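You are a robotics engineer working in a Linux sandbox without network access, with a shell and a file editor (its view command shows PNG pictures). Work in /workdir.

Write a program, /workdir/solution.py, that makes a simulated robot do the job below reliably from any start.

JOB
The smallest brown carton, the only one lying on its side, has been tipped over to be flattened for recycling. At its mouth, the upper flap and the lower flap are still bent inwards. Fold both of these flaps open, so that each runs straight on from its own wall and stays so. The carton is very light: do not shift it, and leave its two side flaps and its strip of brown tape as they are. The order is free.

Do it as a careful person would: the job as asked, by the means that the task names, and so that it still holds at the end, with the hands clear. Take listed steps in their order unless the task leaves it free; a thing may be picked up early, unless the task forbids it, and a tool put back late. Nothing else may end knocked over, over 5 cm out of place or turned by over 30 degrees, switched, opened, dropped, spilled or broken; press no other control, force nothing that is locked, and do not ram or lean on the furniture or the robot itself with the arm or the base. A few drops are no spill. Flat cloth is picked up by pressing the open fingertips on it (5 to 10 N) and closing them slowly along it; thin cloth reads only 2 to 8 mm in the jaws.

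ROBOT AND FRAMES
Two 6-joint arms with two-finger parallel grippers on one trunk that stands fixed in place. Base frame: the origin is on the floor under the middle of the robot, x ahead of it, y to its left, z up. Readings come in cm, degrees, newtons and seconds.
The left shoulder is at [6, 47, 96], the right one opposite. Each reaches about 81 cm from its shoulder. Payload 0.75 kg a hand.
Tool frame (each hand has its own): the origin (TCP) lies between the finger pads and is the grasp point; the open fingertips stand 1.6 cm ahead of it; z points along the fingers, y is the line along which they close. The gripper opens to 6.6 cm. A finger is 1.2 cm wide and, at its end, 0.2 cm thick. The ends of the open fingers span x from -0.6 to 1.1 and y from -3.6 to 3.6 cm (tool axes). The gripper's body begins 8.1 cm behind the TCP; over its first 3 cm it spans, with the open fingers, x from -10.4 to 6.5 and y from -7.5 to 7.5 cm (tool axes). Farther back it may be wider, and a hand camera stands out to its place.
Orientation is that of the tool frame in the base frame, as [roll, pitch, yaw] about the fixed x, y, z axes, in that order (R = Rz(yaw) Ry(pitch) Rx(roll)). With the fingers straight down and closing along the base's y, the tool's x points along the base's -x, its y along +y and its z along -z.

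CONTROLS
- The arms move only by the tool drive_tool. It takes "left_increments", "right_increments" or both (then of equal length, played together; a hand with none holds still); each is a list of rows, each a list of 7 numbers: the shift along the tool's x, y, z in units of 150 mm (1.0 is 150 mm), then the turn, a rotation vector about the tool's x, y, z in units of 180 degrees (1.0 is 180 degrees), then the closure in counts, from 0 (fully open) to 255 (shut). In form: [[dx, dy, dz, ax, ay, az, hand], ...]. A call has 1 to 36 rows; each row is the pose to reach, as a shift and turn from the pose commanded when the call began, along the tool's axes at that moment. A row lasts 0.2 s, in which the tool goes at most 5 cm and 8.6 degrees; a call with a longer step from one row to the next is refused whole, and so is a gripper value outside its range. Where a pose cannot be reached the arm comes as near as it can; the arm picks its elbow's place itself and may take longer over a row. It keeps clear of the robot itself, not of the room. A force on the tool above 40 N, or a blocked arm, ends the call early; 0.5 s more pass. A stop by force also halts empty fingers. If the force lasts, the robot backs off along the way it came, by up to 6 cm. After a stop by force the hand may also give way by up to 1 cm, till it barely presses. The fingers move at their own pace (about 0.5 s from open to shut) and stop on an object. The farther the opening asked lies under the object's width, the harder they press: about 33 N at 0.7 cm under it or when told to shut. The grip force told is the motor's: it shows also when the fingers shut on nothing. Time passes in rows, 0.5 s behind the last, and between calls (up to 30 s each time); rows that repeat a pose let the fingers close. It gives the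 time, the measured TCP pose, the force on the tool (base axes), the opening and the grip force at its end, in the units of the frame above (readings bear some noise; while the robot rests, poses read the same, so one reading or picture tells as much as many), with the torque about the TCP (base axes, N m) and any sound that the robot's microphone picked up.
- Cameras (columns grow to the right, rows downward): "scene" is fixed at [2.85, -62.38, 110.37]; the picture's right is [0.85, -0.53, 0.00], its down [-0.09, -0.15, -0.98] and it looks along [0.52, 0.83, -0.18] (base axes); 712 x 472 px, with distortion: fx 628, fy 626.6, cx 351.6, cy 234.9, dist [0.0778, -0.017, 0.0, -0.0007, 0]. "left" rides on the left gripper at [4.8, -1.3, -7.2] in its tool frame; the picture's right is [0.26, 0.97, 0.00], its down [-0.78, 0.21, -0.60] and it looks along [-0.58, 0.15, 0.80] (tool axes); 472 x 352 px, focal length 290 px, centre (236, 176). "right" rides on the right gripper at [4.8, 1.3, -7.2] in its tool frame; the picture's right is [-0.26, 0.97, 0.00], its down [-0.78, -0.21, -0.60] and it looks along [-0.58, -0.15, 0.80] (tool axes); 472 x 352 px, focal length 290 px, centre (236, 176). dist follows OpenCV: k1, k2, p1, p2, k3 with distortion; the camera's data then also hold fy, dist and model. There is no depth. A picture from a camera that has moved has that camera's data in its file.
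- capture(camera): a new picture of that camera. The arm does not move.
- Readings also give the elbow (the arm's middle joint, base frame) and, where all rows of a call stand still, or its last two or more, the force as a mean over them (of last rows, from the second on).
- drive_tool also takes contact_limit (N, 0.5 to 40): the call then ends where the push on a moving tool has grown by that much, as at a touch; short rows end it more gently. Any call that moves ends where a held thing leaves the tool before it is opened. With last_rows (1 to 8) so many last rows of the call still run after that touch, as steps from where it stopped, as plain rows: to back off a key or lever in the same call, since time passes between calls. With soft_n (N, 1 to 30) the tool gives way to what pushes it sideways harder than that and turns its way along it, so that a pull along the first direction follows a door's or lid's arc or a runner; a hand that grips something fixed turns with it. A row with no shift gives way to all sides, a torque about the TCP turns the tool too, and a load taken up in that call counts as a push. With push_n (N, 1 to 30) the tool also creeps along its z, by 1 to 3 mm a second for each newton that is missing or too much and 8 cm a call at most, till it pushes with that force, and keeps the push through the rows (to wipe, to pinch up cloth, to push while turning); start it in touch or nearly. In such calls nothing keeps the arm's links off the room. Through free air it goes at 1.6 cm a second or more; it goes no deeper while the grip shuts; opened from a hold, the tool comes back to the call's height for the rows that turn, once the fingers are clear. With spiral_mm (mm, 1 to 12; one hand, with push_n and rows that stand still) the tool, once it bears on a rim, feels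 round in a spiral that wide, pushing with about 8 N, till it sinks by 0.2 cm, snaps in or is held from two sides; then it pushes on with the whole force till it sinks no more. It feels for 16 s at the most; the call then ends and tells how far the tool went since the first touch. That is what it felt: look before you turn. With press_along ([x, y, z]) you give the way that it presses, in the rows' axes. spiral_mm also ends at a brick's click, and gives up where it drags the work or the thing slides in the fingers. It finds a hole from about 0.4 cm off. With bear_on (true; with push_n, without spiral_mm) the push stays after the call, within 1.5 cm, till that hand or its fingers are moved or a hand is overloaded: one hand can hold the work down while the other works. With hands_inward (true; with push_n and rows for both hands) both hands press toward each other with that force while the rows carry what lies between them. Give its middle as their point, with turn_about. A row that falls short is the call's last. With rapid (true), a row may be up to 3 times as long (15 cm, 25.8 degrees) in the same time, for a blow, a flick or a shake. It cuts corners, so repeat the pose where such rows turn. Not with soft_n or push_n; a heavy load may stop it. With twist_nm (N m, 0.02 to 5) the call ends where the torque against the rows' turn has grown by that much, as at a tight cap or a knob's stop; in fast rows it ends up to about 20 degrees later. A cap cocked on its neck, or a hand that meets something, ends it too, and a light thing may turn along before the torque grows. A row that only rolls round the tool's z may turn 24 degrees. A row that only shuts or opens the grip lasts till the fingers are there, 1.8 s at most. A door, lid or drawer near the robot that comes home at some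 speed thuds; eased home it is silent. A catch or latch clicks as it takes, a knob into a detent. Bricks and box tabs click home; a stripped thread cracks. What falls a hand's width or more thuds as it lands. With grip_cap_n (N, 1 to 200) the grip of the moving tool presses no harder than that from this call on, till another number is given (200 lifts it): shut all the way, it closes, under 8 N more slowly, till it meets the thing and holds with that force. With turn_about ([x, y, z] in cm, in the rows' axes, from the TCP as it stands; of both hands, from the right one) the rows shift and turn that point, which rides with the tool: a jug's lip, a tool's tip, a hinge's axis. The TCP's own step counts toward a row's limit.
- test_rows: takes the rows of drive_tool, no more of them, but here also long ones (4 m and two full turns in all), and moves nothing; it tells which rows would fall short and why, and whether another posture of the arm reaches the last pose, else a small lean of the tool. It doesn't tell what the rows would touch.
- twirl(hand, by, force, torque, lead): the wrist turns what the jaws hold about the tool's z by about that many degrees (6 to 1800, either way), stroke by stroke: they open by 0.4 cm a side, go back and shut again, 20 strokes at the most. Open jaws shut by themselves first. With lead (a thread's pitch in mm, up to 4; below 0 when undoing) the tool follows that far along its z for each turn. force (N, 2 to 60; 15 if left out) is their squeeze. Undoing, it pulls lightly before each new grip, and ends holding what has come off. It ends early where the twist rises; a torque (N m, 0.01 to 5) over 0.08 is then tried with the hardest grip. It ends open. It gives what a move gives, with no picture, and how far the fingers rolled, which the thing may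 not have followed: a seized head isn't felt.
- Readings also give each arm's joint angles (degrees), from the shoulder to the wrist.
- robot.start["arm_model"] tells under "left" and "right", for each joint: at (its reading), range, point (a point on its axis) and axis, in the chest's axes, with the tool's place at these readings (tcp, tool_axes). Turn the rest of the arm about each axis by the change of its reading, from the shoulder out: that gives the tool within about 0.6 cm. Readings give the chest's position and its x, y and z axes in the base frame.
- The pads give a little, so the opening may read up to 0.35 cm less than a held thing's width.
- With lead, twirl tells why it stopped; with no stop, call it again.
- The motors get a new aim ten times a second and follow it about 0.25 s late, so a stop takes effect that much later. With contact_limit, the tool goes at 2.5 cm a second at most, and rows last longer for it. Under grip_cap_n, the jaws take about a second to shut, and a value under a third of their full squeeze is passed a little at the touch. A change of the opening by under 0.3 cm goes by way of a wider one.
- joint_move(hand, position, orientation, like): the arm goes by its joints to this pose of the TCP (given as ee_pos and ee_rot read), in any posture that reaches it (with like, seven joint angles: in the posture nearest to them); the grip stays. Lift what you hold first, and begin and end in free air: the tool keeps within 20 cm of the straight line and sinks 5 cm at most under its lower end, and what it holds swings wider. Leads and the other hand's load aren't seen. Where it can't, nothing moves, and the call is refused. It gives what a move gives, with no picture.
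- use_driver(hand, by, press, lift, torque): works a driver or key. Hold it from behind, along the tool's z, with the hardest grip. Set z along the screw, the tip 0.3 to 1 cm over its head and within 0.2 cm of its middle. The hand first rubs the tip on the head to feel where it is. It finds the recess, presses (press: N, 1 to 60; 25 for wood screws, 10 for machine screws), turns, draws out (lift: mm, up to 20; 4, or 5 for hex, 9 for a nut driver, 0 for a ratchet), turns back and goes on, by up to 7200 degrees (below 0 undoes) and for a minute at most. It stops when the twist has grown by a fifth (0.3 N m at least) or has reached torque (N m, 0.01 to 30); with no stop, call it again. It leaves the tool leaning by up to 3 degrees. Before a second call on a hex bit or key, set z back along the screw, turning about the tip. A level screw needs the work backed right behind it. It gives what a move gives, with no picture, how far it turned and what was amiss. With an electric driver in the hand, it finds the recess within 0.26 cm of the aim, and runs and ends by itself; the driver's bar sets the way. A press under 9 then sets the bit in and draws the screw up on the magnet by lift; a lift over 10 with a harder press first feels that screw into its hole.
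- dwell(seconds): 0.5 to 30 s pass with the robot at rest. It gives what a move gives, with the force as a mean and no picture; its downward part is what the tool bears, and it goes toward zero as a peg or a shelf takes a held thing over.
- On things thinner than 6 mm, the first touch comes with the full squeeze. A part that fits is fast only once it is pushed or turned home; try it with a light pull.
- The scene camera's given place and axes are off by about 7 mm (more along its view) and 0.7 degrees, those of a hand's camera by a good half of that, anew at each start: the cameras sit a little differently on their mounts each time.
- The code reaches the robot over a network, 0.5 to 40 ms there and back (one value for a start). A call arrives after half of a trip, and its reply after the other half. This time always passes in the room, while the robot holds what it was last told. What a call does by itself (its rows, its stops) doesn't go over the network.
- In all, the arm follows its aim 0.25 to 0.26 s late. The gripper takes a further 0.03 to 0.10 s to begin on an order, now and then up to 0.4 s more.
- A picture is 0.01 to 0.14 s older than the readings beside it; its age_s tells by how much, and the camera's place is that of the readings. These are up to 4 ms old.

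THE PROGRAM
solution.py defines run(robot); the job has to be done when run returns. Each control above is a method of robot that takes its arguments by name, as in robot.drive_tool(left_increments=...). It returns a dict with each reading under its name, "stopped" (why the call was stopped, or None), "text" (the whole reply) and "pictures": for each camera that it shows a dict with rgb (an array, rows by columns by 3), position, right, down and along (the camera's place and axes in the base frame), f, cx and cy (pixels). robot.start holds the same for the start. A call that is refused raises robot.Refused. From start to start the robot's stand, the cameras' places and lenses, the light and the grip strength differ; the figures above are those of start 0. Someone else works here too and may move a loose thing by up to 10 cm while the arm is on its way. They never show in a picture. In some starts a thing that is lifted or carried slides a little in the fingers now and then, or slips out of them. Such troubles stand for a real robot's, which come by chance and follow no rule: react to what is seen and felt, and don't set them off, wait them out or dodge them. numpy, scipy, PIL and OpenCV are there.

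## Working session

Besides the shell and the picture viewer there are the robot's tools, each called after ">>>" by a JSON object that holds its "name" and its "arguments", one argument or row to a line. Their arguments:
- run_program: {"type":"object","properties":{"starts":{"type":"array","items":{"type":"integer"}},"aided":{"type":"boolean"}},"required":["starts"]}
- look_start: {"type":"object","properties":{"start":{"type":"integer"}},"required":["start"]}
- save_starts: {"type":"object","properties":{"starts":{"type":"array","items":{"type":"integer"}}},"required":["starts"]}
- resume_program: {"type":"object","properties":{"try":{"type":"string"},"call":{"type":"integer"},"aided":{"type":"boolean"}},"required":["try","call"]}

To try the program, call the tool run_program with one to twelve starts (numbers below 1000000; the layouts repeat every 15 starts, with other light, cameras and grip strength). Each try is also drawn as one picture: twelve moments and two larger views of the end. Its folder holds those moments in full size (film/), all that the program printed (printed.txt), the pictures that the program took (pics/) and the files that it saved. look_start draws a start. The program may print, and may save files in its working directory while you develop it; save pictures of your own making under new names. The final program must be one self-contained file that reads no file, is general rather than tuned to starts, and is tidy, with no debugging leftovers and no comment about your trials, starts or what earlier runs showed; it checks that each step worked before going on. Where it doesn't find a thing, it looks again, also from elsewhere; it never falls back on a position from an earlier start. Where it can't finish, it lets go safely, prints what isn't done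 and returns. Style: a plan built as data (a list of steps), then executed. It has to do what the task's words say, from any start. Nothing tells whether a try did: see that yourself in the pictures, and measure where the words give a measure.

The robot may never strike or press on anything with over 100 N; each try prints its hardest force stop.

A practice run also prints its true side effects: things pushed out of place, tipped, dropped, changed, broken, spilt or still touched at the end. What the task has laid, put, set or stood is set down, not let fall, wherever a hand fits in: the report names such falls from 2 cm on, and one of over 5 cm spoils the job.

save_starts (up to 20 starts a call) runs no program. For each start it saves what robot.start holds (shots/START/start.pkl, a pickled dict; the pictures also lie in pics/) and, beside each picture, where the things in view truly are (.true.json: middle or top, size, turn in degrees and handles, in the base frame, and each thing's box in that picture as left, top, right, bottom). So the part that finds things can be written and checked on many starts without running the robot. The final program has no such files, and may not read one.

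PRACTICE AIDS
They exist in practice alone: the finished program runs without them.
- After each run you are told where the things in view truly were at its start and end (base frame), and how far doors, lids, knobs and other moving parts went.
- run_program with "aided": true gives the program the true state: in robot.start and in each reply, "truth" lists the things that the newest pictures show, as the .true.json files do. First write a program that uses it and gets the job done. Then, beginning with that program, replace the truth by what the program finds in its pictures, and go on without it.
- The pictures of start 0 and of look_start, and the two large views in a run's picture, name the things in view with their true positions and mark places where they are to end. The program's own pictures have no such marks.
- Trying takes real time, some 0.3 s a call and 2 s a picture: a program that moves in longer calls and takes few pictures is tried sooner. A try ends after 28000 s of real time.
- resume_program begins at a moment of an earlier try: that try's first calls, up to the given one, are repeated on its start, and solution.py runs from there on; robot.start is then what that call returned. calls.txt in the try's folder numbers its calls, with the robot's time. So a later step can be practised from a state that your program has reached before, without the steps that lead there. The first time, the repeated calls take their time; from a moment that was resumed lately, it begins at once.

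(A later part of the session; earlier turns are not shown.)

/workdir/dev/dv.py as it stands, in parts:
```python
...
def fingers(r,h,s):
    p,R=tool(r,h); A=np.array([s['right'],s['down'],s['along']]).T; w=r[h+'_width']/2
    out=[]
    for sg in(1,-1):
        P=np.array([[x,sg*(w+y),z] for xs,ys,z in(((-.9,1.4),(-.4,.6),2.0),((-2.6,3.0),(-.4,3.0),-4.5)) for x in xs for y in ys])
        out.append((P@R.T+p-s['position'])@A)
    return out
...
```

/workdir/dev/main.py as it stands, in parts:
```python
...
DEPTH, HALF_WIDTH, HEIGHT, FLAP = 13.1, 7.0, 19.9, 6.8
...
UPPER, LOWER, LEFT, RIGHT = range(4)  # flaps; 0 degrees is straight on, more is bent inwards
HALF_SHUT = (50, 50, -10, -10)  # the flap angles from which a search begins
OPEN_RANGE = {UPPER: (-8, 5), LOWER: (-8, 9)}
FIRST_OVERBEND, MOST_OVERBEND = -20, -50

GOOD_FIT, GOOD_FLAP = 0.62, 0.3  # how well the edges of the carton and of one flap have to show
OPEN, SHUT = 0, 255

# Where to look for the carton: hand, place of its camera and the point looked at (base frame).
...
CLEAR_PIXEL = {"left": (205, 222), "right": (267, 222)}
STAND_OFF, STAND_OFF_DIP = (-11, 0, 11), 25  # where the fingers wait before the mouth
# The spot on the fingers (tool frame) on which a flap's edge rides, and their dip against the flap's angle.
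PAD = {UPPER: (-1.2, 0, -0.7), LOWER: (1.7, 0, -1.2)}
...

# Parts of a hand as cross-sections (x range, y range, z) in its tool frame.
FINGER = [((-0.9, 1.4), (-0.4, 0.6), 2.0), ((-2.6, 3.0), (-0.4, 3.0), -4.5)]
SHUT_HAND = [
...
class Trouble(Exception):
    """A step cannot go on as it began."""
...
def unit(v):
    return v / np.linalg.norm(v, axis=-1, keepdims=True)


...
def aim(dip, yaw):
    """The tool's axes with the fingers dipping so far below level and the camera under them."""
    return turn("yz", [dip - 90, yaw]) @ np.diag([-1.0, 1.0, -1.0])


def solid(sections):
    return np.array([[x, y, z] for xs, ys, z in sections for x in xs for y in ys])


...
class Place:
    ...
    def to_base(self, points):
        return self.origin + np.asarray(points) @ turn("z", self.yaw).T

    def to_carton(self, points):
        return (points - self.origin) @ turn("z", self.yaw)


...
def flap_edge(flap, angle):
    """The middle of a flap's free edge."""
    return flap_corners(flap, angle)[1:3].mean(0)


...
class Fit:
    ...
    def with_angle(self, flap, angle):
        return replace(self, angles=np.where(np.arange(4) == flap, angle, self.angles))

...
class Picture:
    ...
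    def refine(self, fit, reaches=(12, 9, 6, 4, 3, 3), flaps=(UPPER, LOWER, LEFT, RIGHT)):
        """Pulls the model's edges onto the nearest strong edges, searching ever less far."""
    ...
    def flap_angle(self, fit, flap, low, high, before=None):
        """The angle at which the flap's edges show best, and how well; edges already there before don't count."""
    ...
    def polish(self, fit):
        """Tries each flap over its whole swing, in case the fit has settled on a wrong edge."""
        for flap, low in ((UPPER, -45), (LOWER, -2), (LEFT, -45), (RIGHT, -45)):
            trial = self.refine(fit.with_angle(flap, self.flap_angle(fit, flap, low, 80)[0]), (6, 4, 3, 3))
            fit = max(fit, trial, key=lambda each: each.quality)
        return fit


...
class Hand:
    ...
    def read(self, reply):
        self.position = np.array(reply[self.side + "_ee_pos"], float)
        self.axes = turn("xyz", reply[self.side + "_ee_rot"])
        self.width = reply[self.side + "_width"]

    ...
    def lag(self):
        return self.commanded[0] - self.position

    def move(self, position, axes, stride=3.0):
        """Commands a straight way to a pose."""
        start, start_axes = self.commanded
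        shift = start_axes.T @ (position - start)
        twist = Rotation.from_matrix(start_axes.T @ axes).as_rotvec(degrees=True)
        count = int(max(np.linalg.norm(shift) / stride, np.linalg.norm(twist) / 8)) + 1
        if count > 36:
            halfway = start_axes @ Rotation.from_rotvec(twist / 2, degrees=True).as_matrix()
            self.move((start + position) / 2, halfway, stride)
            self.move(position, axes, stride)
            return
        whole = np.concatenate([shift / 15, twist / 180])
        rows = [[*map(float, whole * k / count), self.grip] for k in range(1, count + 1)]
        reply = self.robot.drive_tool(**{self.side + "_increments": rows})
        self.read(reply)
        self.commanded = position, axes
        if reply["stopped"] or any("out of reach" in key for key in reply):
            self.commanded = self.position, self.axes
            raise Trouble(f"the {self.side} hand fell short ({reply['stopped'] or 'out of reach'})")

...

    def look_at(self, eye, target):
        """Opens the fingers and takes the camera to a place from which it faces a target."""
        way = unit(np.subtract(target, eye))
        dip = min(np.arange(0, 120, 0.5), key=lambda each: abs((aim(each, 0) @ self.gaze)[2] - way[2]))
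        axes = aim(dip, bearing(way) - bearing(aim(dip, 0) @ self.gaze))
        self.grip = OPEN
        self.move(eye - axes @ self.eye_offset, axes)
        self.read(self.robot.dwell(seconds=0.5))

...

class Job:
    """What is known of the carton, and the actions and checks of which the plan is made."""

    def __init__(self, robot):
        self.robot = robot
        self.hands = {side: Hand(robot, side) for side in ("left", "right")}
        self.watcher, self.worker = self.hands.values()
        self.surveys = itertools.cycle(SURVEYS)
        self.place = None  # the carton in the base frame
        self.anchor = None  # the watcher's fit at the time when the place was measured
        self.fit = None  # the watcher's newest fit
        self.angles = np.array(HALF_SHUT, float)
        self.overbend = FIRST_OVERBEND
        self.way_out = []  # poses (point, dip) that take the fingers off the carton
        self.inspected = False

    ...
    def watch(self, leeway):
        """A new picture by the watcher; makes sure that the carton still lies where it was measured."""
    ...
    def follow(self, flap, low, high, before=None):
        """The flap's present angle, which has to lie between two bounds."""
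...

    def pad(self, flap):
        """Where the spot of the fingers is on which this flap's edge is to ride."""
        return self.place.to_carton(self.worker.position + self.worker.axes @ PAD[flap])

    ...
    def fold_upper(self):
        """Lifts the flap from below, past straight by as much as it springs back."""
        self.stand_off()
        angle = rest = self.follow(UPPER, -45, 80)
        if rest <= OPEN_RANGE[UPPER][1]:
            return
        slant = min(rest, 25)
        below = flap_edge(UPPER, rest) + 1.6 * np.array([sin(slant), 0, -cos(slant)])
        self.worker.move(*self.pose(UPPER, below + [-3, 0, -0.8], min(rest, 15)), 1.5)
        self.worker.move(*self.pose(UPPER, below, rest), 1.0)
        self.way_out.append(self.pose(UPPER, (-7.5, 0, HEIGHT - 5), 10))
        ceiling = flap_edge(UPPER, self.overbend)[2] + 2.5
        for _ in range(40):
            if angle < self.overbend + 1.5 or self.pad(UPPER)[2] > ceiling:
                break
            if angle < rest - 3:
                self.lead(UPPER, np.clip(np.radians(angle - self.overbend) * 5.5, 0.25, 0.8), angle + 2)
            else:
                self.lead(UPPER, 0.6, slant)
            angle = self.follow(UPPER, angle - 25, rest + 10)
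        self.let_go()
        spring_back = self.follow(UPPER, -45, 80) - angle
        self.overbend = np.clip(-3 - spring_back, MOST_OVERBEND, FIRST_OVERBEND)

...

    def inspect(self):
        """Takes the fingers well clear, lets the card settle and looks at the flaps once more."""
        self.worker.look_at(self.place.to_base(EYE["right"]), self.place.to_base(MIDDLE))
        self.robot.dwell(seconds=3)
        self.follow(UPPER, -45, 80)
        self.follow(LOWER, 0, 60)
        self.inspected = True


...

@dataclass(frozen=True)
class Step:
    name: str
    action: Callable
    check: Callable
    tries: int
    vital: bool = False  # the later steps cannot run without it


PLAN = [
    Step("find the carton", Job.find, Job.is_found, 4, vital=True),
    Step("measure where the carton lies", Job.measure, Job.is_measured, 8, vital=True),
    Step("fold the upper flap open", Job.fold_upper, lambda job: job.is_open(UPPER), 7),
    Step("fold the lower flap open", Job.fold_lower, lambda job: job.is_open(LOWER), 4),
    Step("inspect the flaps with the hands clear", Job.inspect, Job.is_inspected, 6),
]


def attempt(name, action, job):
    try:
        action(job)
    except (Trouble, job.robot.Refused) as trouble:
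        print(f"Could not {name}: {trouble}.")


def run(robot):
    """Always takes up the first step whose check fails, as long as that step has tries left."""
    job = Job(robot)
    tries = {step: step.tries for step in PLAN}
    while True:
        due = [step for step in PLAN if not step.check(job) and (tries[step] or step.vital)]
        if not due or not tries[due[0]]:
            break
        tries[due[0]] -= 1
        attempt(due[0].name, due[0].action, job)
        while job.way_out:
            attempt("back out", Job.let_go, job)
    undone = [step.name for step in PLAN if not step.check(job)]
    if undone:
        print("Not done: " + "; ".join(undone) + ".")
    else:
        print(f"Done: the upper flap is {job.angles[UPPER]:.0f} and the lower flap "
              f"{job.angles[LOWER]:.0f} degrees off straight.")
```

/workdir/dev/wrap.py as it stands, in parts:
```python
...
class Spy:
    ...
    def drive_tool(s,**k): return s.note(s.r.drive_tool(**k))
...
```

>>> {"name": "run_program", "arguments": {
  "starts": [1,5,0],
  "aided": true
}}

```text
start 1: the program ran to its end; ended at 132 s after 184 calls; force stops 0; side effects: none; picture: runs/012_start1/film.png
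truly, at the start (base frame, cm): small carton top front flap middle [45.8, -4.6, 74.5], turned to 43.2 degrees (shut 90.0, open 0.0); small carton top back flap middle [46.3, -4.7, 89.1], turned to 56.5 degrees (shut 90.0, open 0.0); small carton top right flap middle [44.5, -12.7, 82.0], turned to -19.6 degrees (shut 90.0, open 0.0); small carton end panel middle [54.5, -4.8, 92.0], turned to 0.0 degrees (shut 0.0, open 88.0); small carton tape middle [55.7, -4.8, 92.6], turned -91.0 degrees; small carton top left flap middle [44.7, 3.0, 82.0], turned to -12.7 degrees (shut 90.0, open 0.0); small carton tape length middle [59.1, -4.9, 92.2], turned to 23.3 degrees (shut 0.0, open 165.0); small carton side panel middle [54.4, -11.7, 82.1], turned to -0.0 degrees (shut 0.0, open 88.0); small carton far side panel middle [54.7, 2.1, 82.1], turned to -0.0 degrees (shut 0.0, open 88.0); small carton middle [54.6, -4.8, 72.2], turned -91.0 degrees; small carton bottom front flap middle [60.9, -4.9, 75.6], turned to 90.2 degrees (shut 90.0, open 0.0)
truly, at the end (base frame, cm): small carton top front flap middle [46.0, -4.4, 72.5], turned to 6.7 degrees (shut 90.0, open 0.0); small carton top back flap middle [45.9, -4.4, 91.6], turned to 5.3 degrees (shut 90.0, open 0.0); small carton top right flap middle [45.6, -12.5, 82.0], turned to -19.6 degrees (shut 90.0, open 0.0); small carton top left flap middle [45.9, 3.2, 82.0], turned to -12.7 degrees (shut 90.0, open 0.0); small carton side panel middle [55.5, -11.6, 82.1], turned to 0.0 degrees (shut 0.0, open 88.0); small carton end panel middle [55.6, -4.7, 92.0], turned to 0.0 degrees (shut 0.0, open 88.0); small carton tape middle [56.8, -4.7, 92.6], turned -91.0 degrees; small carton far side panel middle [55.8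, 2.2, 82.1], turned to -0.0 degrees (shut 0.0, open 88.0); small carton tape length middle [60.2, -4.8, 92.2], turned to 23.0 degrees (shut 0.0, open 165.0); small carton bottom back flap middle [62.0, -4.9, 88.6], turned to 89.8 degrees (shut 90.0, open 0.0); small carton bottom right flap middle [62.2, -8.4, 82.1], turned to 90.0 degrees (shut 90.0, open 0.0); small carton middle [55.7, -4.7, 72.2], turned -92.0 degrees; small carton bottom left flap middle [62.4, -1.4, 82.1], turned to 90.0 degrees (shut 90.0, open 0.0); small carton bottom front flap middle [62.0, -4.9, 75.6], turned to 90.2 degrees (shut 90.0, open 0.0)
truly, parts that move: small carton top front flap turns from 90 (shut) to 0 (open) degrees: 43.2 at the start, 0.1 to 43.2 on the way, 6.7 at the end; small carton top back flap turns from 90 (shut) to 0 (open) degrees: 56.5 at the start, -34.3 to 56.5 on the way, 5.3 at the end; small carton top right flap turns from 90 (shut) to 0 (open) degrees: -19.6 at the start, -19.6 to -19.6 on the way, -19.6 at the end; small carton end panel turns from 0 (shut) to 88 (open) degrees: 0 at the start, 0 to 0 on the way, 0 at the end; small carton top left flap turns from 90 (shut) to 0 (open) degrees: -12.7 at the start, -12.7 to -12.7 on the way, -12.7 at the end; small carton tape length turns from 0 (shut) to 165 (open) degrees: 23.3 at the start, 23 to 23.3 on the way, 23 at the end; small carton side panel turns from 0 (shut) to 88 (open) degrees: -0 at the start, -0 to -0 on the way, 0 at the end; small carton far side panel turns from 0 (shut) to 88 (open) degrees: -0 at the start, -0 to -0 on the way, -0 at the end
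measure t 16.4 [ 0.16 -0.45 -0.61] -1.9
fold_upper t 49.2 seen [32. 41.] true [ 33.3  43.2 -12.7 -19.6] shift [0.  0.1 0. ] tip 0.5
fold_upper t 75.0 seen [ 9. 41.] true [  9.6  43.1 -12.7 -19.6] shift [0.3 0.2 0. ] tip 0.4
fold_upper t 98.2 seen [ 3. 41.] true [  4.6  43.  -12.7 -19.6] shift [1.1 0.2 0. ] tip 1.1
fold_lower t 99.0 seen [ 3. 41.] true [  4.6  43.  -12.7 -19.6] shift [1.1 0.2 0. ] tip 1.1
Could not fold the lower flap open: the carton is no longer seen where it was measured.
measure t 107.0 [-0.04 -0.38 -0.77] -2.5
fold_lower t 125.0 seen [3. 4.] true [  5.3   6.7 -12.7 -19.6] shift [1.1 0.2 0. ] tip 1.1
inspect t 132.0 seen [3. 5.] true [  5.3   6.7 -12.7 -19.6] shift [1.1 0.2 0. ] tip 1.1
Done: the upper flap is 3 and the lower flap 5 degrees off straight.

start 5: the program ran to its end; ended at 140 s after 199 calls; force stops 0; side effects: none; picture: runs/012_start5/film.png
truly, at the start (base frame, cm): small carton top front flap middle [45.8, 0.3, 74.5], turned to 43.2 degrees (shut 90.0, open 0.0); small carton top back flap middle [46.3, 0.3, 89.1], turned to 56.5 degrees (shut 90.0, open 0.0); small carton top right flap middle [44.5, -7.7, 82.0], turned to -19.6 degrees (shut 90.0, open 0.0); small carton end panel middle [54.5, 0.2, 92.0], turned to 0.0 degrees (shut 0.0, open 88.0); small carton tape middle [55.7, 0.2, 92.6], turned -91.0 degrees; small carton top left flap middle [44.7, 8.0, 82.0], turned to -12.7 degrees (shut 90.0, open 0.0); small carton side panel middle [54.4, -6.7, 82.1], turned to -0.0 degrees (shut 0.0, open 88.0); small carton tape length middle [59.1, 0.1, 92.2], turned to 23.3 degrees (shut 0.0, open 165.0); small carton far side panel middle [54.7, 7.1, 82.1], turned to -0.0 degrees (shut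 0.0, open 88.0); small carton middle [54.6, 0.2, 72.2], turned -91.0 degrees; small carton bottom front flap middle [60.9, 0.1, 75.6], turned to 90.2 degrees (shut 90.0, open 0.0)
truly, at the end (base frame, cm): small carton top front flap middle [46.8, 0.4, 72.5], turned to 6.7 degrees (shut 90.0, open 0.0); small carton top back flap middle [46.9, 0.4, 92.9], turned to -16.6 degrees (shut 90.0, open 0.0); small carton top right flap middle [46.6, -7.6, 82.0], turned to -19.6 degrees (shut 90.0, open 0.0); small carton top left flap middle [46.6, 8.1, 82.0], turned to -12.7 degrees (shut 90.0, open 0.0); small carton side panel middle [56.4, -6.6, 82.1], turned to 0.0 degrees (shut 0.0, open 88.0); small carton end panel middle [56.5, 0.3, 92.0], turned to 0.0 degrees (shut 0.0, open 88.0); small carton tape middle [57.7, 0.3, 92.6], turned -90.0 degrees; small carton far side panel middle [56.6, 7.2, 82.1], turned to -0.0 degrees (shut 0.0, open 88.0); small carton tape length middle [61.1, 0.3, 92.2], turned to 23.0 degrees (shut 0.0, open 165.0); small carton bottom back flap middle [62.8, 0.3, 88.6], turned to 89.8 degrees (shut 90.0, open 0.0); small carton bottom right flap middle [63.2, -3.2, 82.1], turned to 90.0 degrees (shut 90.0, open 0.0); small carton middle [56.6, 0.3, 72.2], turned -91.0 degrees; small carton bottom left flap middle [63.2, 3.8, 82.1], turned to 90.0 degrees (shut 90.0, open 0.0); small carton bottom front flap middle [62.9, 0.3, 75.6], turned to 90.2 degrees (shut 90.0, open 0.0)
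truly, parts that move: small carton top front flap turns from 90 (shut) to 0 (open) degrees: 43.2 at the start, 0.2 to 43.2 on the way, 6.7 at the end; small carton top back flap turns from 90 (shut) to 0 (open) degrees: 56.5 at the start, -46.7 to 56.5 on the way, -16.6 at the end; small carton top right flap turns from 90 (shut) to 0 (open) degrees: -19.6 at the start, -19.6 to -19.6 on the way, -19.6 at the end; small carton end panel turns from 0 (shut) to 88 (open) degrees: 0 at the start, 0 to 0 on the way, 0 at the end; small carton top left flap turns from 90 (shut) to 0 (open) degrees: -12.7 at the start, -12.7 to -12.7 on the way, -12.7 at the end; small carton side panel turns from 0 (shut) to 88 (open) degrees: -0 at the start, -0 to -0 on the way, 0 at the end; small carton tape length turns from 0 (shut) to 165 (open) degrees: 23.3 at the start, 23 to 23.3 on the way, 23 at the end; small carton far side panel turns from 0 (shut) to 88 (open) degrees: -0 at the start, -0 to -0 on the way, -0 at the end
measure t 16.6 [ 0.16  0.14 -0.85] -0.8
fold_upper t 50.4 seen [10. 41.] true [  9.   43.1 -12.7 -19.6] shift [0.7 0.  0. ] tip 0.7
fold_upper t 76.4 seen [ 9. 41.] true [  7.9  43.1 -12.7 -19.6] shift [2.  0.1 0. ] tip 2.0
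fold_upper t 77.2 seen [ 9. 41.] true [  7.9  43.1 -12.7 -19.6] shift [2.  0.1 0. ] tip 2.0
Could not fold the upper flap open: the carton is no longer seen where it was measured.
measure t 85.5 [ 0.13  0.01 -0.41] -0.5
fold_upper t 114.2 seen [-19.  40.] true [-17.9  43.  -12.7 -19.6] shift [2.  0.1 0. ] tip 2.0
fold_upper t 115.0 seen [-19.  40.] true [-17.9  43.  -12.7 -19.6] shift [2.  0.1 0. ] tip 2.0
fold_upper t 116.5 seen [-19.  40.] true [-17.9  43.  -12.7 -19.6] shift [2.  0.1 0. ] tip 2.0
fold_upper t 118.1 seen [-19.  40.] true [-17.9  43.  -12.7 -19.6] shift [2.  0.1 0. ] tip 2.0
fold_lower t 133.2 seen [-19.   6.] true [-16.6   6.7 -12.7 -19.6] shift [2.  0.1 0. ] tip 2.0
inspect t 140.1 seen [-19.   7.] true [-16.6   6.7 -12.7 -19.6] shift [2.  0.1 0. ] tip 2.0
Not done: fold the upper flap open.

start 0: the program ran to its end; ended at 93 s after 133 calls; force stops 0; side effects: none; picture: runs/012_start0/film.png
truly, at the start (base frame, cm): small carton top front flap middle [50.8, -4.7, 74.5], turned to 43.2 degrees (shut 90.0, open 0.0); small carton top back flap middle [51.3, -4.7, 89.1], turned to 56.5 degrees (shut 90.0, open 0.0); small carton top left flap middle [49.7, 3.0, 82.0], turned to -12.7 degrees (shut 90.0, open 0.0); small carton end panel middle [59.5, -4.8, 92.0], turned to 0.0 degrees (shut 0.0, open 88.0); small carton tape middle [60.7, -4.8, 92.6], turned -91.0 degrees; small carton far side panel middle [59.7, 2.1, 82.1], turned to -0.0 degrees (shut 0.0, open 88.0); small carton top right flap middle [49.5, -12.7, 82.0], turned to -19.6 degrees (shut 90.0, open 0.0); small carton tape length middle [64.1, -4.9, 92.2], turned to 23.3 degrees (shut 0.0, open 165.0); small carton side panel middle [59.4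, -11.7, 82.1], turned to -0.0 degrees (shut 0.0, open 88.0); small carton bottom left flap middle [66.3, -1.4, 82.1], turned to 90.0 degrees (shut 90.0, open 0.0); small carton middle [59.6, -4.8, 72.2], turned -91.0 degrees; small carton bottom front flap middle [65.9, -4.9, 75.6], turned to 90.2 degrees (shut 90.0, open 0.0)
truly, at the end (base frame, cm): small carton top front flap middle [50.7, -4.7, 72.5], turned to 6.7 degrees (shut 90.0, open 0.0); small carton top back flap middle [50.6, -4.7, 91.5], turned to 7.7 degrees (shut 90.0, open 0.0); small carton top right flap middle [50.3, -12.7, 82.0], turned to -19.6 degrees (shut 90.0, open 0.0); small carton top left flap middle [50.5, 3.0, 82.0], turned to -12.7 degrees (shut 90.0, open 0.0); small carton side panel middle [60.2, -11.8, 82.1], turned to 0.0 degrees (shut 0.0, open 88.0); small carton end panel middle [60.3, -4.9, 92.0], turned to 0.0 degrees (shut 0.0, open 88.0); small carton tape middle [61.5, -4.9, 92.6], turned -91.0 degrees; small carton far side panel middle [60.5, 2.0, 82.1], turned to -0.0 degrees (shut 0.0, open 88.0); small carton tape length middle [64.9, -5.0, 92.2], turned to 23.2 degrees (shut 0.0, open 165.0); small carton bottom back flap middle [66.7, -5.0, 88.6], turned to 89.8 degrees (shut 90.0, open 0.0); small carton middle [60.4, -4.9, 72.2], turned -91.0 degrees; small carton bottom left flap middle [67.1, -1.5, 82.1], turned to 90.0 degrees (shut 90.0, open 0.0); small carton bottom front flap middle [66.7, -5.0, 75.6], turned to 90.2 degrees (shut 90.0, open 0.0)
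truly, parts that move: small carton top front flap turns from 90 (shut) to 0 (open) degrees: 43.2 at the start, 1.4 to 43.2 on the way, 6.7 at the end; small carton top back flap turns from 90 (shut) to 0 (open) degrees: 56.5 at the start, -19.9 to 56.5 on the way, 7.7 at the end; small carton top left flap turns from 90 (shut) to 0 (open) degrees: -12.7 at the start, -12.7 to -12.7 on the way, -12.7 at the end; small carton end panel turns from 0 (shut) to 88 (open) degrees: 0 at the start, 0 to 0 on the way, 0 at the end; small carton far side panel turns from 0 (shut) to 88 (open) degrees: -0 at the start, -0 to -0 on the way, -0 at the end; small carton top right flap turns from 90 (shut) to 0 (open) degrees: -19.6 at the start, -19.6 to -19.6 on the way, -19.6 at the end; small carton tape length turns from 0 (shut) to 165 (open) degrees: 23.3 at the start, 23.2 to 23.3 on the way, 23.2 at the end; small carton side panel turns from 0 (shut) to 88 (open) degrees: -0 at the start, -0 to -0 on the way, 0 at the end
measure t 16.3 [-0.27  0.7   0.16] 0.2
fold_upper t 46.9 seen [17. 40.] true [ 15.9  43.1 -12.7 -19.6] shift [0.8 0.  0. ] tip 0.8
fold_upper t 71.1 seen [ 5. 40.] true [  6.5  43.1 -12.7 -19.6] shift [0.8 0.  0. ] tip 0.8
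fold_lower t 85.7 seen [5. 6.] true [  7.7   6.7 -12.7 -19.6] shift [0.8 0.  0. ] tip 0.8
inspect t 92.6 seen [5. 5.] true [  7.7   6.7 -12.7 -19.6] shift [0.8 0.  0. ] tip 0.8
Done: the upper flap is 5 and the lower flap 5 degrees off straight.
```

```bash
cd /workdir; cat > dev/tr.py <<'E'
import sys,re
d,a,b=sys.argv[1],float(sys.argv[2]),float(sys.argv[3]); o=[]
for l in open('runs/%s/trace.txt'%d):
    w=l.split()
    if not a<=float(w[0])<=b: continue
    if w[2]=='follow':
        if o: o[-1]+=' see '+w[4]
    else: o.append(re.sub(r' +',' ',l.strip()).replace('[ ','[').replace(' ]',']'))
print('\n'.join(o))
E
python3 dev/tr.py 012_start5 17 77; echo;  python3 dev/tr.py 012_start1 26 49
```

```text
22.1 3 r [-10.6 0.1 10.5] lag [-0.3 0.2 -0.3] [56.5 43.2] [0. 0. 0.] see 55
23.6 5 r [-5.4 0.3 10.4] lag [0. -0.1 -0.4] [56.5 43.2] [0. 0. 0.]
24.9 5 r [-2.2 0.2 11.1] lag [-0. -0.1 -0.2] [56.5 43.2] [0. 0. 0.]
25.9 5 r [-2.2 0. 11.5] lag [-0.3 0.1 -0.] [56.5 43.2] [0. 0. 0.] see 56
26.9 6 r [-2.5 0. 11.2] lag [-0.2 0.3 0.8] [56.5 43.2] [0. 0. 0.] see 56
27.9 7 r [-2.8 -0. 10.9] lag [-0.2 0.5 1.7] [56.5 43.2] [0. 0. 0.] see 56
28.8 8 r [-3.1 0.3 11.2] lag [-0.2 0.4 1.8] [56.5 43.2] [0. 0. 0.] see 56
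29.8 9 r [-3.3 0.3 11.8] lag [-0.2 0.3 1.9] [56.5 43.2] [0. 0. 0.] see 56
30.8 10 r [-3.5 0.2 12.3] lag [-0.2 0.3 1.9] [56.5 43.2] [0. 0. 0.] see 56
31.8 11 r [-3.8 0.3 12.9] lag [-0.3 0.2 1.8] [56.5 43.2] [0. 0. 0.] see 55
32.8 12 r [-4.1 0.2 13.4] lag [-0.2 0.2 1.9] [56.5 43.2] [0. 0. 0.] see 55
33.8 13 r [-4.3 0.2 13.9] lag [-0.3 0.2 1.8] [54.9 43.2] [0.1 0. 0.1] see 53
34.8 14 r [-4.6 0.2 14.3] lag [-0.2 0.3 1.9] [49.8 43.2] [0.3 0. 0.2] see 48
35.7 15 r [-5.1 0.3 14.7] lag [-0.2 0.2 2.] [44.1 43.2] [0.3 0.2 0.2] see 43
36.7 16 r [-5.7 0.3 15.4] lag [-0.2 0.1 1.8] [36.3 43.2] [0.3 0.1 0.2] see 35
37.7 17 r [-6.2 0.3 16.1] lag [-0.2 0.1 1.9] [29.8 43.2] [0.2 0.1 0.1] see 29
38.7 18 r [-6.7 0.2 16.9] lag [-0.1 0.2 1.7] [20.8 43.2] [0.1 0. 0.1] see 20
39.7 19 r [-7. 0.2 17.7] lag [-0.2 0.2 1.6] [14.2 43.2] [0.1 0.1 0.1] see 15
40.7 20 r [-7.2 0.3 18.4] lag [-0.3 0.1 1.7] [8.2 43.2] [0.1 0.2 0.1] see 11
41.7 21 r [-7.5 0.1 19.2] lag [-0.2 0.1 1.8] [2.9 43.2] [0. 0.1 0.] see 3
42.7 22 r [-7.8 0.1 19.9] lag [-0.2 0.2 1.8] [-2.1 43.2] [0. 0.1 0.] see -3
43.8 23 r [-7.9 0.1 20.4] lag [-0. 0.2 2.] [-5.6 43.2] [0.1 0.1 0.1] see -6
44.8 24 r [-8. 0.3 21.1] lag [0. 0.1 2.] [-11.3 43.2] [0. 0.2 0.1] see -11
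45.9 25 r [-8.1 0.3 21.8] lag [0.2 -0.1 2.1] [-15.5 43.2] [0. 0.1 0.1] see -14
46.9 26 r [-8. 0.1 22.5] lag [0.2 -0. 1.9] [-20.4 43.2] [0. 0.1 0.1] see -20
49.1 27 r [-7.5 0.3 13.1] lag [0.1 -0.1 -0.3] [9. 43.1] [0.7 0. 0.]
50.4 27 r [-11.2 -0.2 8.6] lag [-0.3 0.5 1.6] [9. 43.1] [0.7 0. 0.] see 10
50.4 28 fold_upper t 50.4 seen [10. 41.] true [9. 43.1 -12.7 -19.6] shift [0.7 0. 0.] tip 0.7
51.3 28 r [-11.3 -0.2 8.5] lag [-0.2 0.5 1.6] [9. 43.1] [0.7 0. 0.] see 10
52.7 30 r [-9.4 0.3 14.5] lag [0.1 -0.1 -0.2] [9. 43.1] [0.7 0. 0.]
54.0 30 r [-6.5 0.3 15.3] lag [0.1 -0. -0.3] [9. 43.1] [0.7 0. 0.]
55.0 30 r [-6.5 0.3 15.3] lag [-0. -0.1 0.3] [9. 43.1] [0.7 0. 0.] see 10
56.0 31 r [-6.5 0. 14.9] lag [-0. 0.1 1.3] [9. 43.1] [0.7 0. 0.] see 10
57.0 32 r [-6.5 0. 15.] lag [-0.1 0.3 1.8] [9. 43.1] [0.7 0. 0.] see 10
57.9 33 r [-6.7 0.2 15.3] lag [-0.1 0.3 2.1] [9. 43.1] [0.7 0. 0.] see 10
58.9 34 r [-6.7 0.4 16.2] lag [-0.2 0.2 1.8] [9. 43.1] [0.7 0. 0.] see 10
60.0 35 r [-6.8 0.3 16.9] lag [-0.2 0.2 1.7] [9. 43.1] [0.7 0. 0.] see 10
61.0 36 r [-6.9 0.2 17.6] lag [-0.2 0.1 1.6] [9. 43.1] [0.7 0. 0.] see 10
62.2 37 r [-7. 0.2 18.2] lag [-0.2 0.1 1.6] [9.1 43.1] [0.7 0. 0.] see 10
63.1 38 r [-7.1 0.2 18.5] lag [-0.2 0.2 1.7] [6.2 43.1] [0.8 0. 0.1] see 6
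64.2 39 r [-7.3 0.2 19.2] lag [-0.1 0.2 1.8] [0.3 43.1] [0.8 0. 0.1] see 0.0
65.3 40 r [-7.5 0.3 20.1] lag [-0.1 0.1 1.7] [-6.2 43.1] [0.8 0.1 0.] see -7
66.3 41 r [-7.7 0.2 20.7] lag [0.2 0.1 2.] [-8.3 43.1] [0.7 0. 0.] see -8
67.3 42 r [-7.7 0.3 21.3] lag [0.2 0. 2.1] [-13.6 43.1] [0.8 0.1 0.1] see -14
68.3 43 r [-7.5 0.2 22.1] lag [0.2 0. 2.] [-20.2 43.1] [0.8 0.1 0.1] see -20
69.3 44 r [-7.4 0.2 22.8] lag [0.2 0. 2.1] [-25.6 43.1] [0.7 0.1 0.1] see -27
70.3 45 r [-7.3 0.2 23.3] lag [0.2 -0.1 2.] [-29. 43.1] [0.7 0.1 0.1] see -30
71.1 46 r [-7.1 0.1 23.5] lag [0.2 -0. 2.1] [-30.5 43.1] [0.8 0. 0.1] see -30
71.9 47 r [-7.1 0.2 23.7] lag [0.3 0. 2.2] [-32. 43.1] [0.8 0. 0.1] see -31
72.7 48 r [-6.9 0.3 24.2] lag [0.2 -0.1 1.9] [-35.9 43.1] [0.8 0.1 0.1] see -35
75.1 49 r [-8.4 0. 13.2] lag [-0.3 0.1 -0.5] [7.9 43.1] [2. 0.1 0.]
76.4 49 r [-12.4 -0.2 8.7] lag [-0.3 0.4 1.4] [7.9 43.1] [2. 0.1 0.] see 9
76.4 50 fold_upper t 76.4 seen [9. 41.] true [7.9 43.1 -12.7 -19.6] shift [2. 0.1 0.] tip 2.0

26.6 6 r [-2.6 -0.5 11.3] lag [-0.3 -0. 1.] [56.5 43.2] [0. 0. 0.] see 56
27.6 7 r [-2.9 -0.6 11.2] lag [-0.2 0.2 1.6] [56.5 43.2] [0. 0. 0.] see 56
28.6 8 r [-3.2 -0.4 11.6] lag [-0.2 0.3 1.8] [56.5 43.2] [0. 0. 0.] see 56
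29.5 9 r [-3.4 -0.2 12.3] lag [-0.2 0.2 1.7] [56.5 43.2] [0. 0. 0.] see 56
30.5 10 r [-3.6 -0.2 12.8] lag [-0.2 0.1 1.6] [56.5 43.2] [0. 0. 0.] see 55
31.5 11 r [-3.9 -0.4 13.5] lag [-0.2 0.2 1.5] [56.5 43.2] [0. 0. 0.] see 54
32.5 12 r [-4.2 -0.2 13.8] lag [-0.2 0.1 1.7] [55.9 43.2] [0. 0. 0.1] see 54
33.5 13 r [-4.4 -0.3 14.2] lag [-0.2 0.2 1.6] [50.7 43.2] [0.4 0. 0.3] see 49
34.5 14 r [-5. -0.3 14.7] lag [-0.3 0.2 1.6] [44.6 43.2] [0.3 0.1 0.3] see 43
35.4 15 r [-5.6 -0.2 15.4] lag [-0.2 0.1 1.6] [37.1 43.2] [0.3 0.1 0.2] see 36
36.4 16 r [-6.1 -0.2 16.1] lag [-0.2 0.1 1.5] [29.9 43.2] [0.3 0.1 0.2] see 28
37.4 17 r [-6.6 -0.3 17.] lag [-0.2 0.1 1.3] [21.3 43.2] [0.3 0. 0.2] see 20
38.4 18 r [-6.9 -0.3 17.9] lag [-0.2 0.2 1.2] [14.1 43.2] [0.2 0. 0.1] see 13
39.5 19 r [-7.2 -0.2 18.4] lag [-0.2 0.2 1.4] [8.8 43.2] [0.1 0.1 0.1] see 12
40.5 20 r [-7.3 -0.2 19.4] lag [-0.2 0.1 1.3] [1.2 43.2] [0. 0.1 0.] see 2
41.5 21 r [-7.6 -0.3 20.2] lag [-0.1 0.1 1.3] [-3.6 43.2] [0. 0.1 0.] see -3
42.5 22 r [-7.8 -0.3 20.8] lag [-0. 0.1 1.4] [-7.3 43.2] [0. 0.1 0.] see -7
43.5 23 r [-7.9 -0.3 21.4] lag [0.1 0.2 1.6] [-12. 43.2] [0. 0.1 0.] see -11
44.5 24 r [-7.8 -0.2 22.2] lag [0.1 0.1 1.6] [-0.9 43.2] [0. 0.1 0.] see -7
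45.5 25 r [-7.6 -0.2 23.] lag [0. 0. 1.6] [13.4 43.2] [0. 0.1 0.] see 12
47.7 26 r [-6.8 -0.3 13.5] lag [0. -0.1 -0.5] [33.3 43.2] [0. 0.1 0.]
```

```bash
cd /workdir; cat > dev/ed.py <<'E'
class Ed:
    def __init__(s,p): s.p=p; s.s=open(p).read()
    def sub(s,a,b):
        assert s.s.count(a)==1,(s.s.count(a),a)
        s.s=s.s.replace(a,b)
    def between(s,a,b,new):
        i=s.s.index(a); j=s.s.index(b,i) if b else len(s.s); s.s=s.s[:i]+new+s.s[j:]
    def save(s): open(s.p,'w').write(s.s)
E
python3 - <<'E'
import sys; sys.path.insert(0,'dev')
from ed import Ed
e=Ed('dev/main.py')
e.between("# The spot on the fingers (tool frame)","\n# Parts of a hand","")
e.sub("FIRST_OVERBEND, MOST_OVERBEND = -20, -50","UPPER_REST = -2  # where the upper flap is to come to rest: it sags a little afterwards\nFIRST_OVERBEND, MORE_OVERBEND = -20, 14")
e.between("    def move(self, position, axes, stride=3.0):","    def look_at",'''    def move(self, poses, stride=3.0):
        """Commands straight ways through the poses (position, axes)."""
        path = [self.commanded]
        for pose in poses:
            path += between(path[-1], pose, stride)
        for first in range(1, len(path), MOST_ROWS):
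            stretch = path[first:first + MOST_ROWS]
            rows = [[*map(float, offset(self.commanded, pose) / ROW_UNITS), self.grip] for pose in stretch]
            reply = self.robot.drive_tool(**{self.side + "_increments": rows})
            self.read(reply)
            self.commanded = stretch[-1]
            if reply["stopped"] or any("out of reach" in key for key in reply):
                self.commanded = self.position, self.axes
                raise Trouble(f"the {self.side} hand fell short ({reply['stopped'] or 'out of reach'})")

    def reach(self, position, axes):
        """Moves to a pose, commanding as far beyond it as the soft arm now trails."""
        self.move([(position + self.lag, self.commanded[1] @ self.axes.T @ axes)], 0.5)

''')
e.sub("self.move(eye - axes @ self.eye_offset, axes)","self.move([(eye - axes @ self.eye_offset, axes)])")
e.sub("OPEN, SHUT = 0, 255","OPEN, SHUT = 0, 255\nMOST_ROWS, ROW_UNITS = 36, np.repeat([15, 180], 3)")
e.sub("def solid(sections):",'''def offset(start, pose):
    """The shift and the rotation vector from one pose to another, along the axes of the first."""
    twist = Rotation.from_matrix(start[1].T @ pose[1]).as_rotvec(degrees=True)
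    return np.concatenate([start[1].T @ (pose[0] - start[0]), twist])


def between(start, pose, stride):
    """Even steps from one pose to another, none longer than the stride or than 8 degrees."""
    shift, twist = pose[0] - start[0], offset(start, pose)[3:]
    count = int(max(np.linalg.norm(shift) / stride, np.linalg.norm(twist) / 8)) + 1
    return [(start[0] + share * shift, start[1] @ Rotation.from_rotvec(share * twist, degrees=True).as_matrix())
            for share in np.arange(1, count + 1) / count]


def solid(sections):''')
e.sub('''class Job:
''','''@dataclass(frozen=True)
class Stroke:
    """A way of leading a flap with the shut fingers."""
    flap: int
    sense: int  # -1 opens the flap, 1 bends it inwards
    pad: tuple  # the spot on the fingers (tool frame) on which the flap's edge rides
    dips: tuple  # two flap angles and the fingers' dip at each, so that the tips stay off the flap's face
    steepest: float  # the fingers come up to the edge at most this far from the vertical
    most_lag: float  # if the hand trails its command by more, something is in its way

    def tangent(self, angle):
        return unit(flap_edge(self.flap, angle + self.sense) - flap_edge(self.flap, angle - self.sense))


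LIFT_UPPER = Stroke(UPPER, -1, (-1.2, 0, -0.7), ((-36, 30), (26, -5)), 25, 3.6)
EASE_UPPER = Stroke(UPPER, 1, (1.5, 0, -0.4), ((-30, 10), (25, 5)), 25, 1.8)
LAY_LOWER = Stroke(LOWER, -1, (1.7, 0, -1.2), ((0, 45), (30, 22)), 45, 1.8)


class Job:
''')
e.sub('''        self.overbend = FIRST_OVERBEND
        self.way_out = []  # poses (point, dip) that take the fingers off the carton
''','''        self.goals = {LIFT_UPPER: FIRST_OVERBEND, EASE_UPPER: 0}
        self.trail = []  # the poses by which the fingers have gone in, and by which they come out
''')
e.between("    def pad(self, flap):","    def inspect(self):",'''    def pad(self, stroke):
        """Where the stroke's spot on the fingers is, in the carton's middle plane."""
        return self.place.to_carton(self.worker.position + self.worker.axes @ stroke.pad) * [1, 0, 1]

    def pose(self, stroke, point):
        """The tool's pose with that spot at a point, and the fingers slanted to suit the flap."""
        axes = aim(np.interp(self.angles[stroke.flap], *stroke.dips), self.place.yaw)
        return self.place.to_base(point) - axes @ stroke.pad, axes

    def stand_off(self, height):
        return self.place.to_base((STAND_OFF, 0, max(height, HEIGHT / 2))), aim(STAND_OFF_DIP, self.place.yaw)

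    def go_in(self, stroke, point):
        """Shuts the fingers before the mouth, checks on the carton and goes in. Gives the picture from before."""
        self.inspected = False
        self.worker.grip = SHUT
        self.worker.move([self.stand_off(point[2] - 1)], 2.0)
        before = self.watch(1.0)
        self.trail = [self.worker.commanded]
        self.worker.move([self.pose(stroke, point)], 1.0)
        return before

    def let_go(self):
        way, self.trail = self.trail[::-1], []
        self.worker.move(way, 1.2)

    def lead(self, stroke, goal):
        """Leads a flap along its arc to an angle and lets it go along the same arc. Gives how far it got."""
        flap, sense, hand = stroke.flap, stroke.sense, self.worker
        angle = rest = farthest = self.angles[flap]
        edge, onto_edge = flap_edge(flap, rest), stroke.tangent(min(rest, stroke.steepest))
        before = self.go_in(stroke, edge - 1.5 * onto_edge)
        for _ in range(40):
            pad, touching = self.pad(stroke), sense * (farthest - rest) > 3.5
            if touching:
                way = stroke.tangent(angle)
                target = pad + np.clip(np.radians(abs(goal - angle)) * 5, 0.3, 0.8) * way
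            else:
                way = onto_edge
                target = edge + ((pad - edge) @ way + 0.6) * way
            self.trail.append((hand.position, hand.axes))
            hand.reach(*self.pose(stroke, target))
            on_bench = flap == LOWER and angle < 10 and pad[2] < 2 and (self.pad(stroke) - pad) @ way < 0.08
            if on_bench or hand.lag[2] * np.sign(way[2]) > stroke.most_lag:
                break
            if flap == LOWER:
                angle = self.follow(flap, max(angle - 12, -2), angle + 8, before if touching else None)
            else:
                angle = self.follow(flap, angle - 25, angle + 45)
            farthest = max(farthest, angle, key=lambda each: sense * each)
            if (self.pad(stroke) - flap_edge(flap, angle)) @ way > 2.8 or sense * (farthest - angle) > 7:
                self.trail = [self.stand_off(self.pad(stroke)[2])]
                raise Trouble("the flap is not on the fingers")
            if sense * (goal - angle) < 2:
                break
        self.let_go()
        self.follow(flap, *SWING[flap])
        return farthest

    def fold_upper(self):
        """Bends the flap past straight, and learns from its springing back how far to go next time."""
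        stroke = LIFT_UPPER if self.angles[UPPER] > UPPER_REST else EASE_UPPER
        farthest = self.lead(stroke, self.goals[stroke])
        self.goals[stroke] = farthest + np.clip(UPPER_REST - self.angles[UPPER], -MORE_OVERBEND, MORE_OVERBEND)

    def fold_lower(self):
        """Lays the flap down on the bench."""
        self.lead(LAY_LOWER, 0.5)

''')
e.sub("STAND_OFF, STAND_OFF_DIP = (-11, 0, 11), 25","STAND_OFF, STAND_OFF_DIP = -11.5, 22")
e.sub("OPEN_RANGE =","SWING = {UPPER: (-45, 80), LOWER: (-2, 80), LEFT: (-45, 45), RIGHT: (-45, 45)}\nOPEN_RANGE =")
e.sub('''        for flap, low in ((UPPER, -45), (LOWER, -2), (LEFT, -45), (RIGHT, -45)):
            trial = self.refine(fit.with_angle(flap, self.flap_angle(fit, flap, low, 80)[0]), (6, 4, 3, 3))''','''        for flap, swing in SWING.items():
            trial = self.refine(fit.with_angle(flap, self.flap_angle(fit, flap, *swing)[0]), (6, 4, 3, 3))''')
e.sub('''        self.follow(UPPER, -45, 80)
        self.follow(LOWER, 0, 60)
''','''        for flap in OPEN_RANGE:
            self.follow(flap, *SWING[flap])
''')
e.sub('''        while job.way_out:
            attempt("back out", Job.let_go, job)''','''        attempt("back out", Job.let_go, job)''')
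e.save()
E
cat dev/main.py dev/wrap.py > solution.py; python3 -c "import solution"
```

```text
(no output)
```

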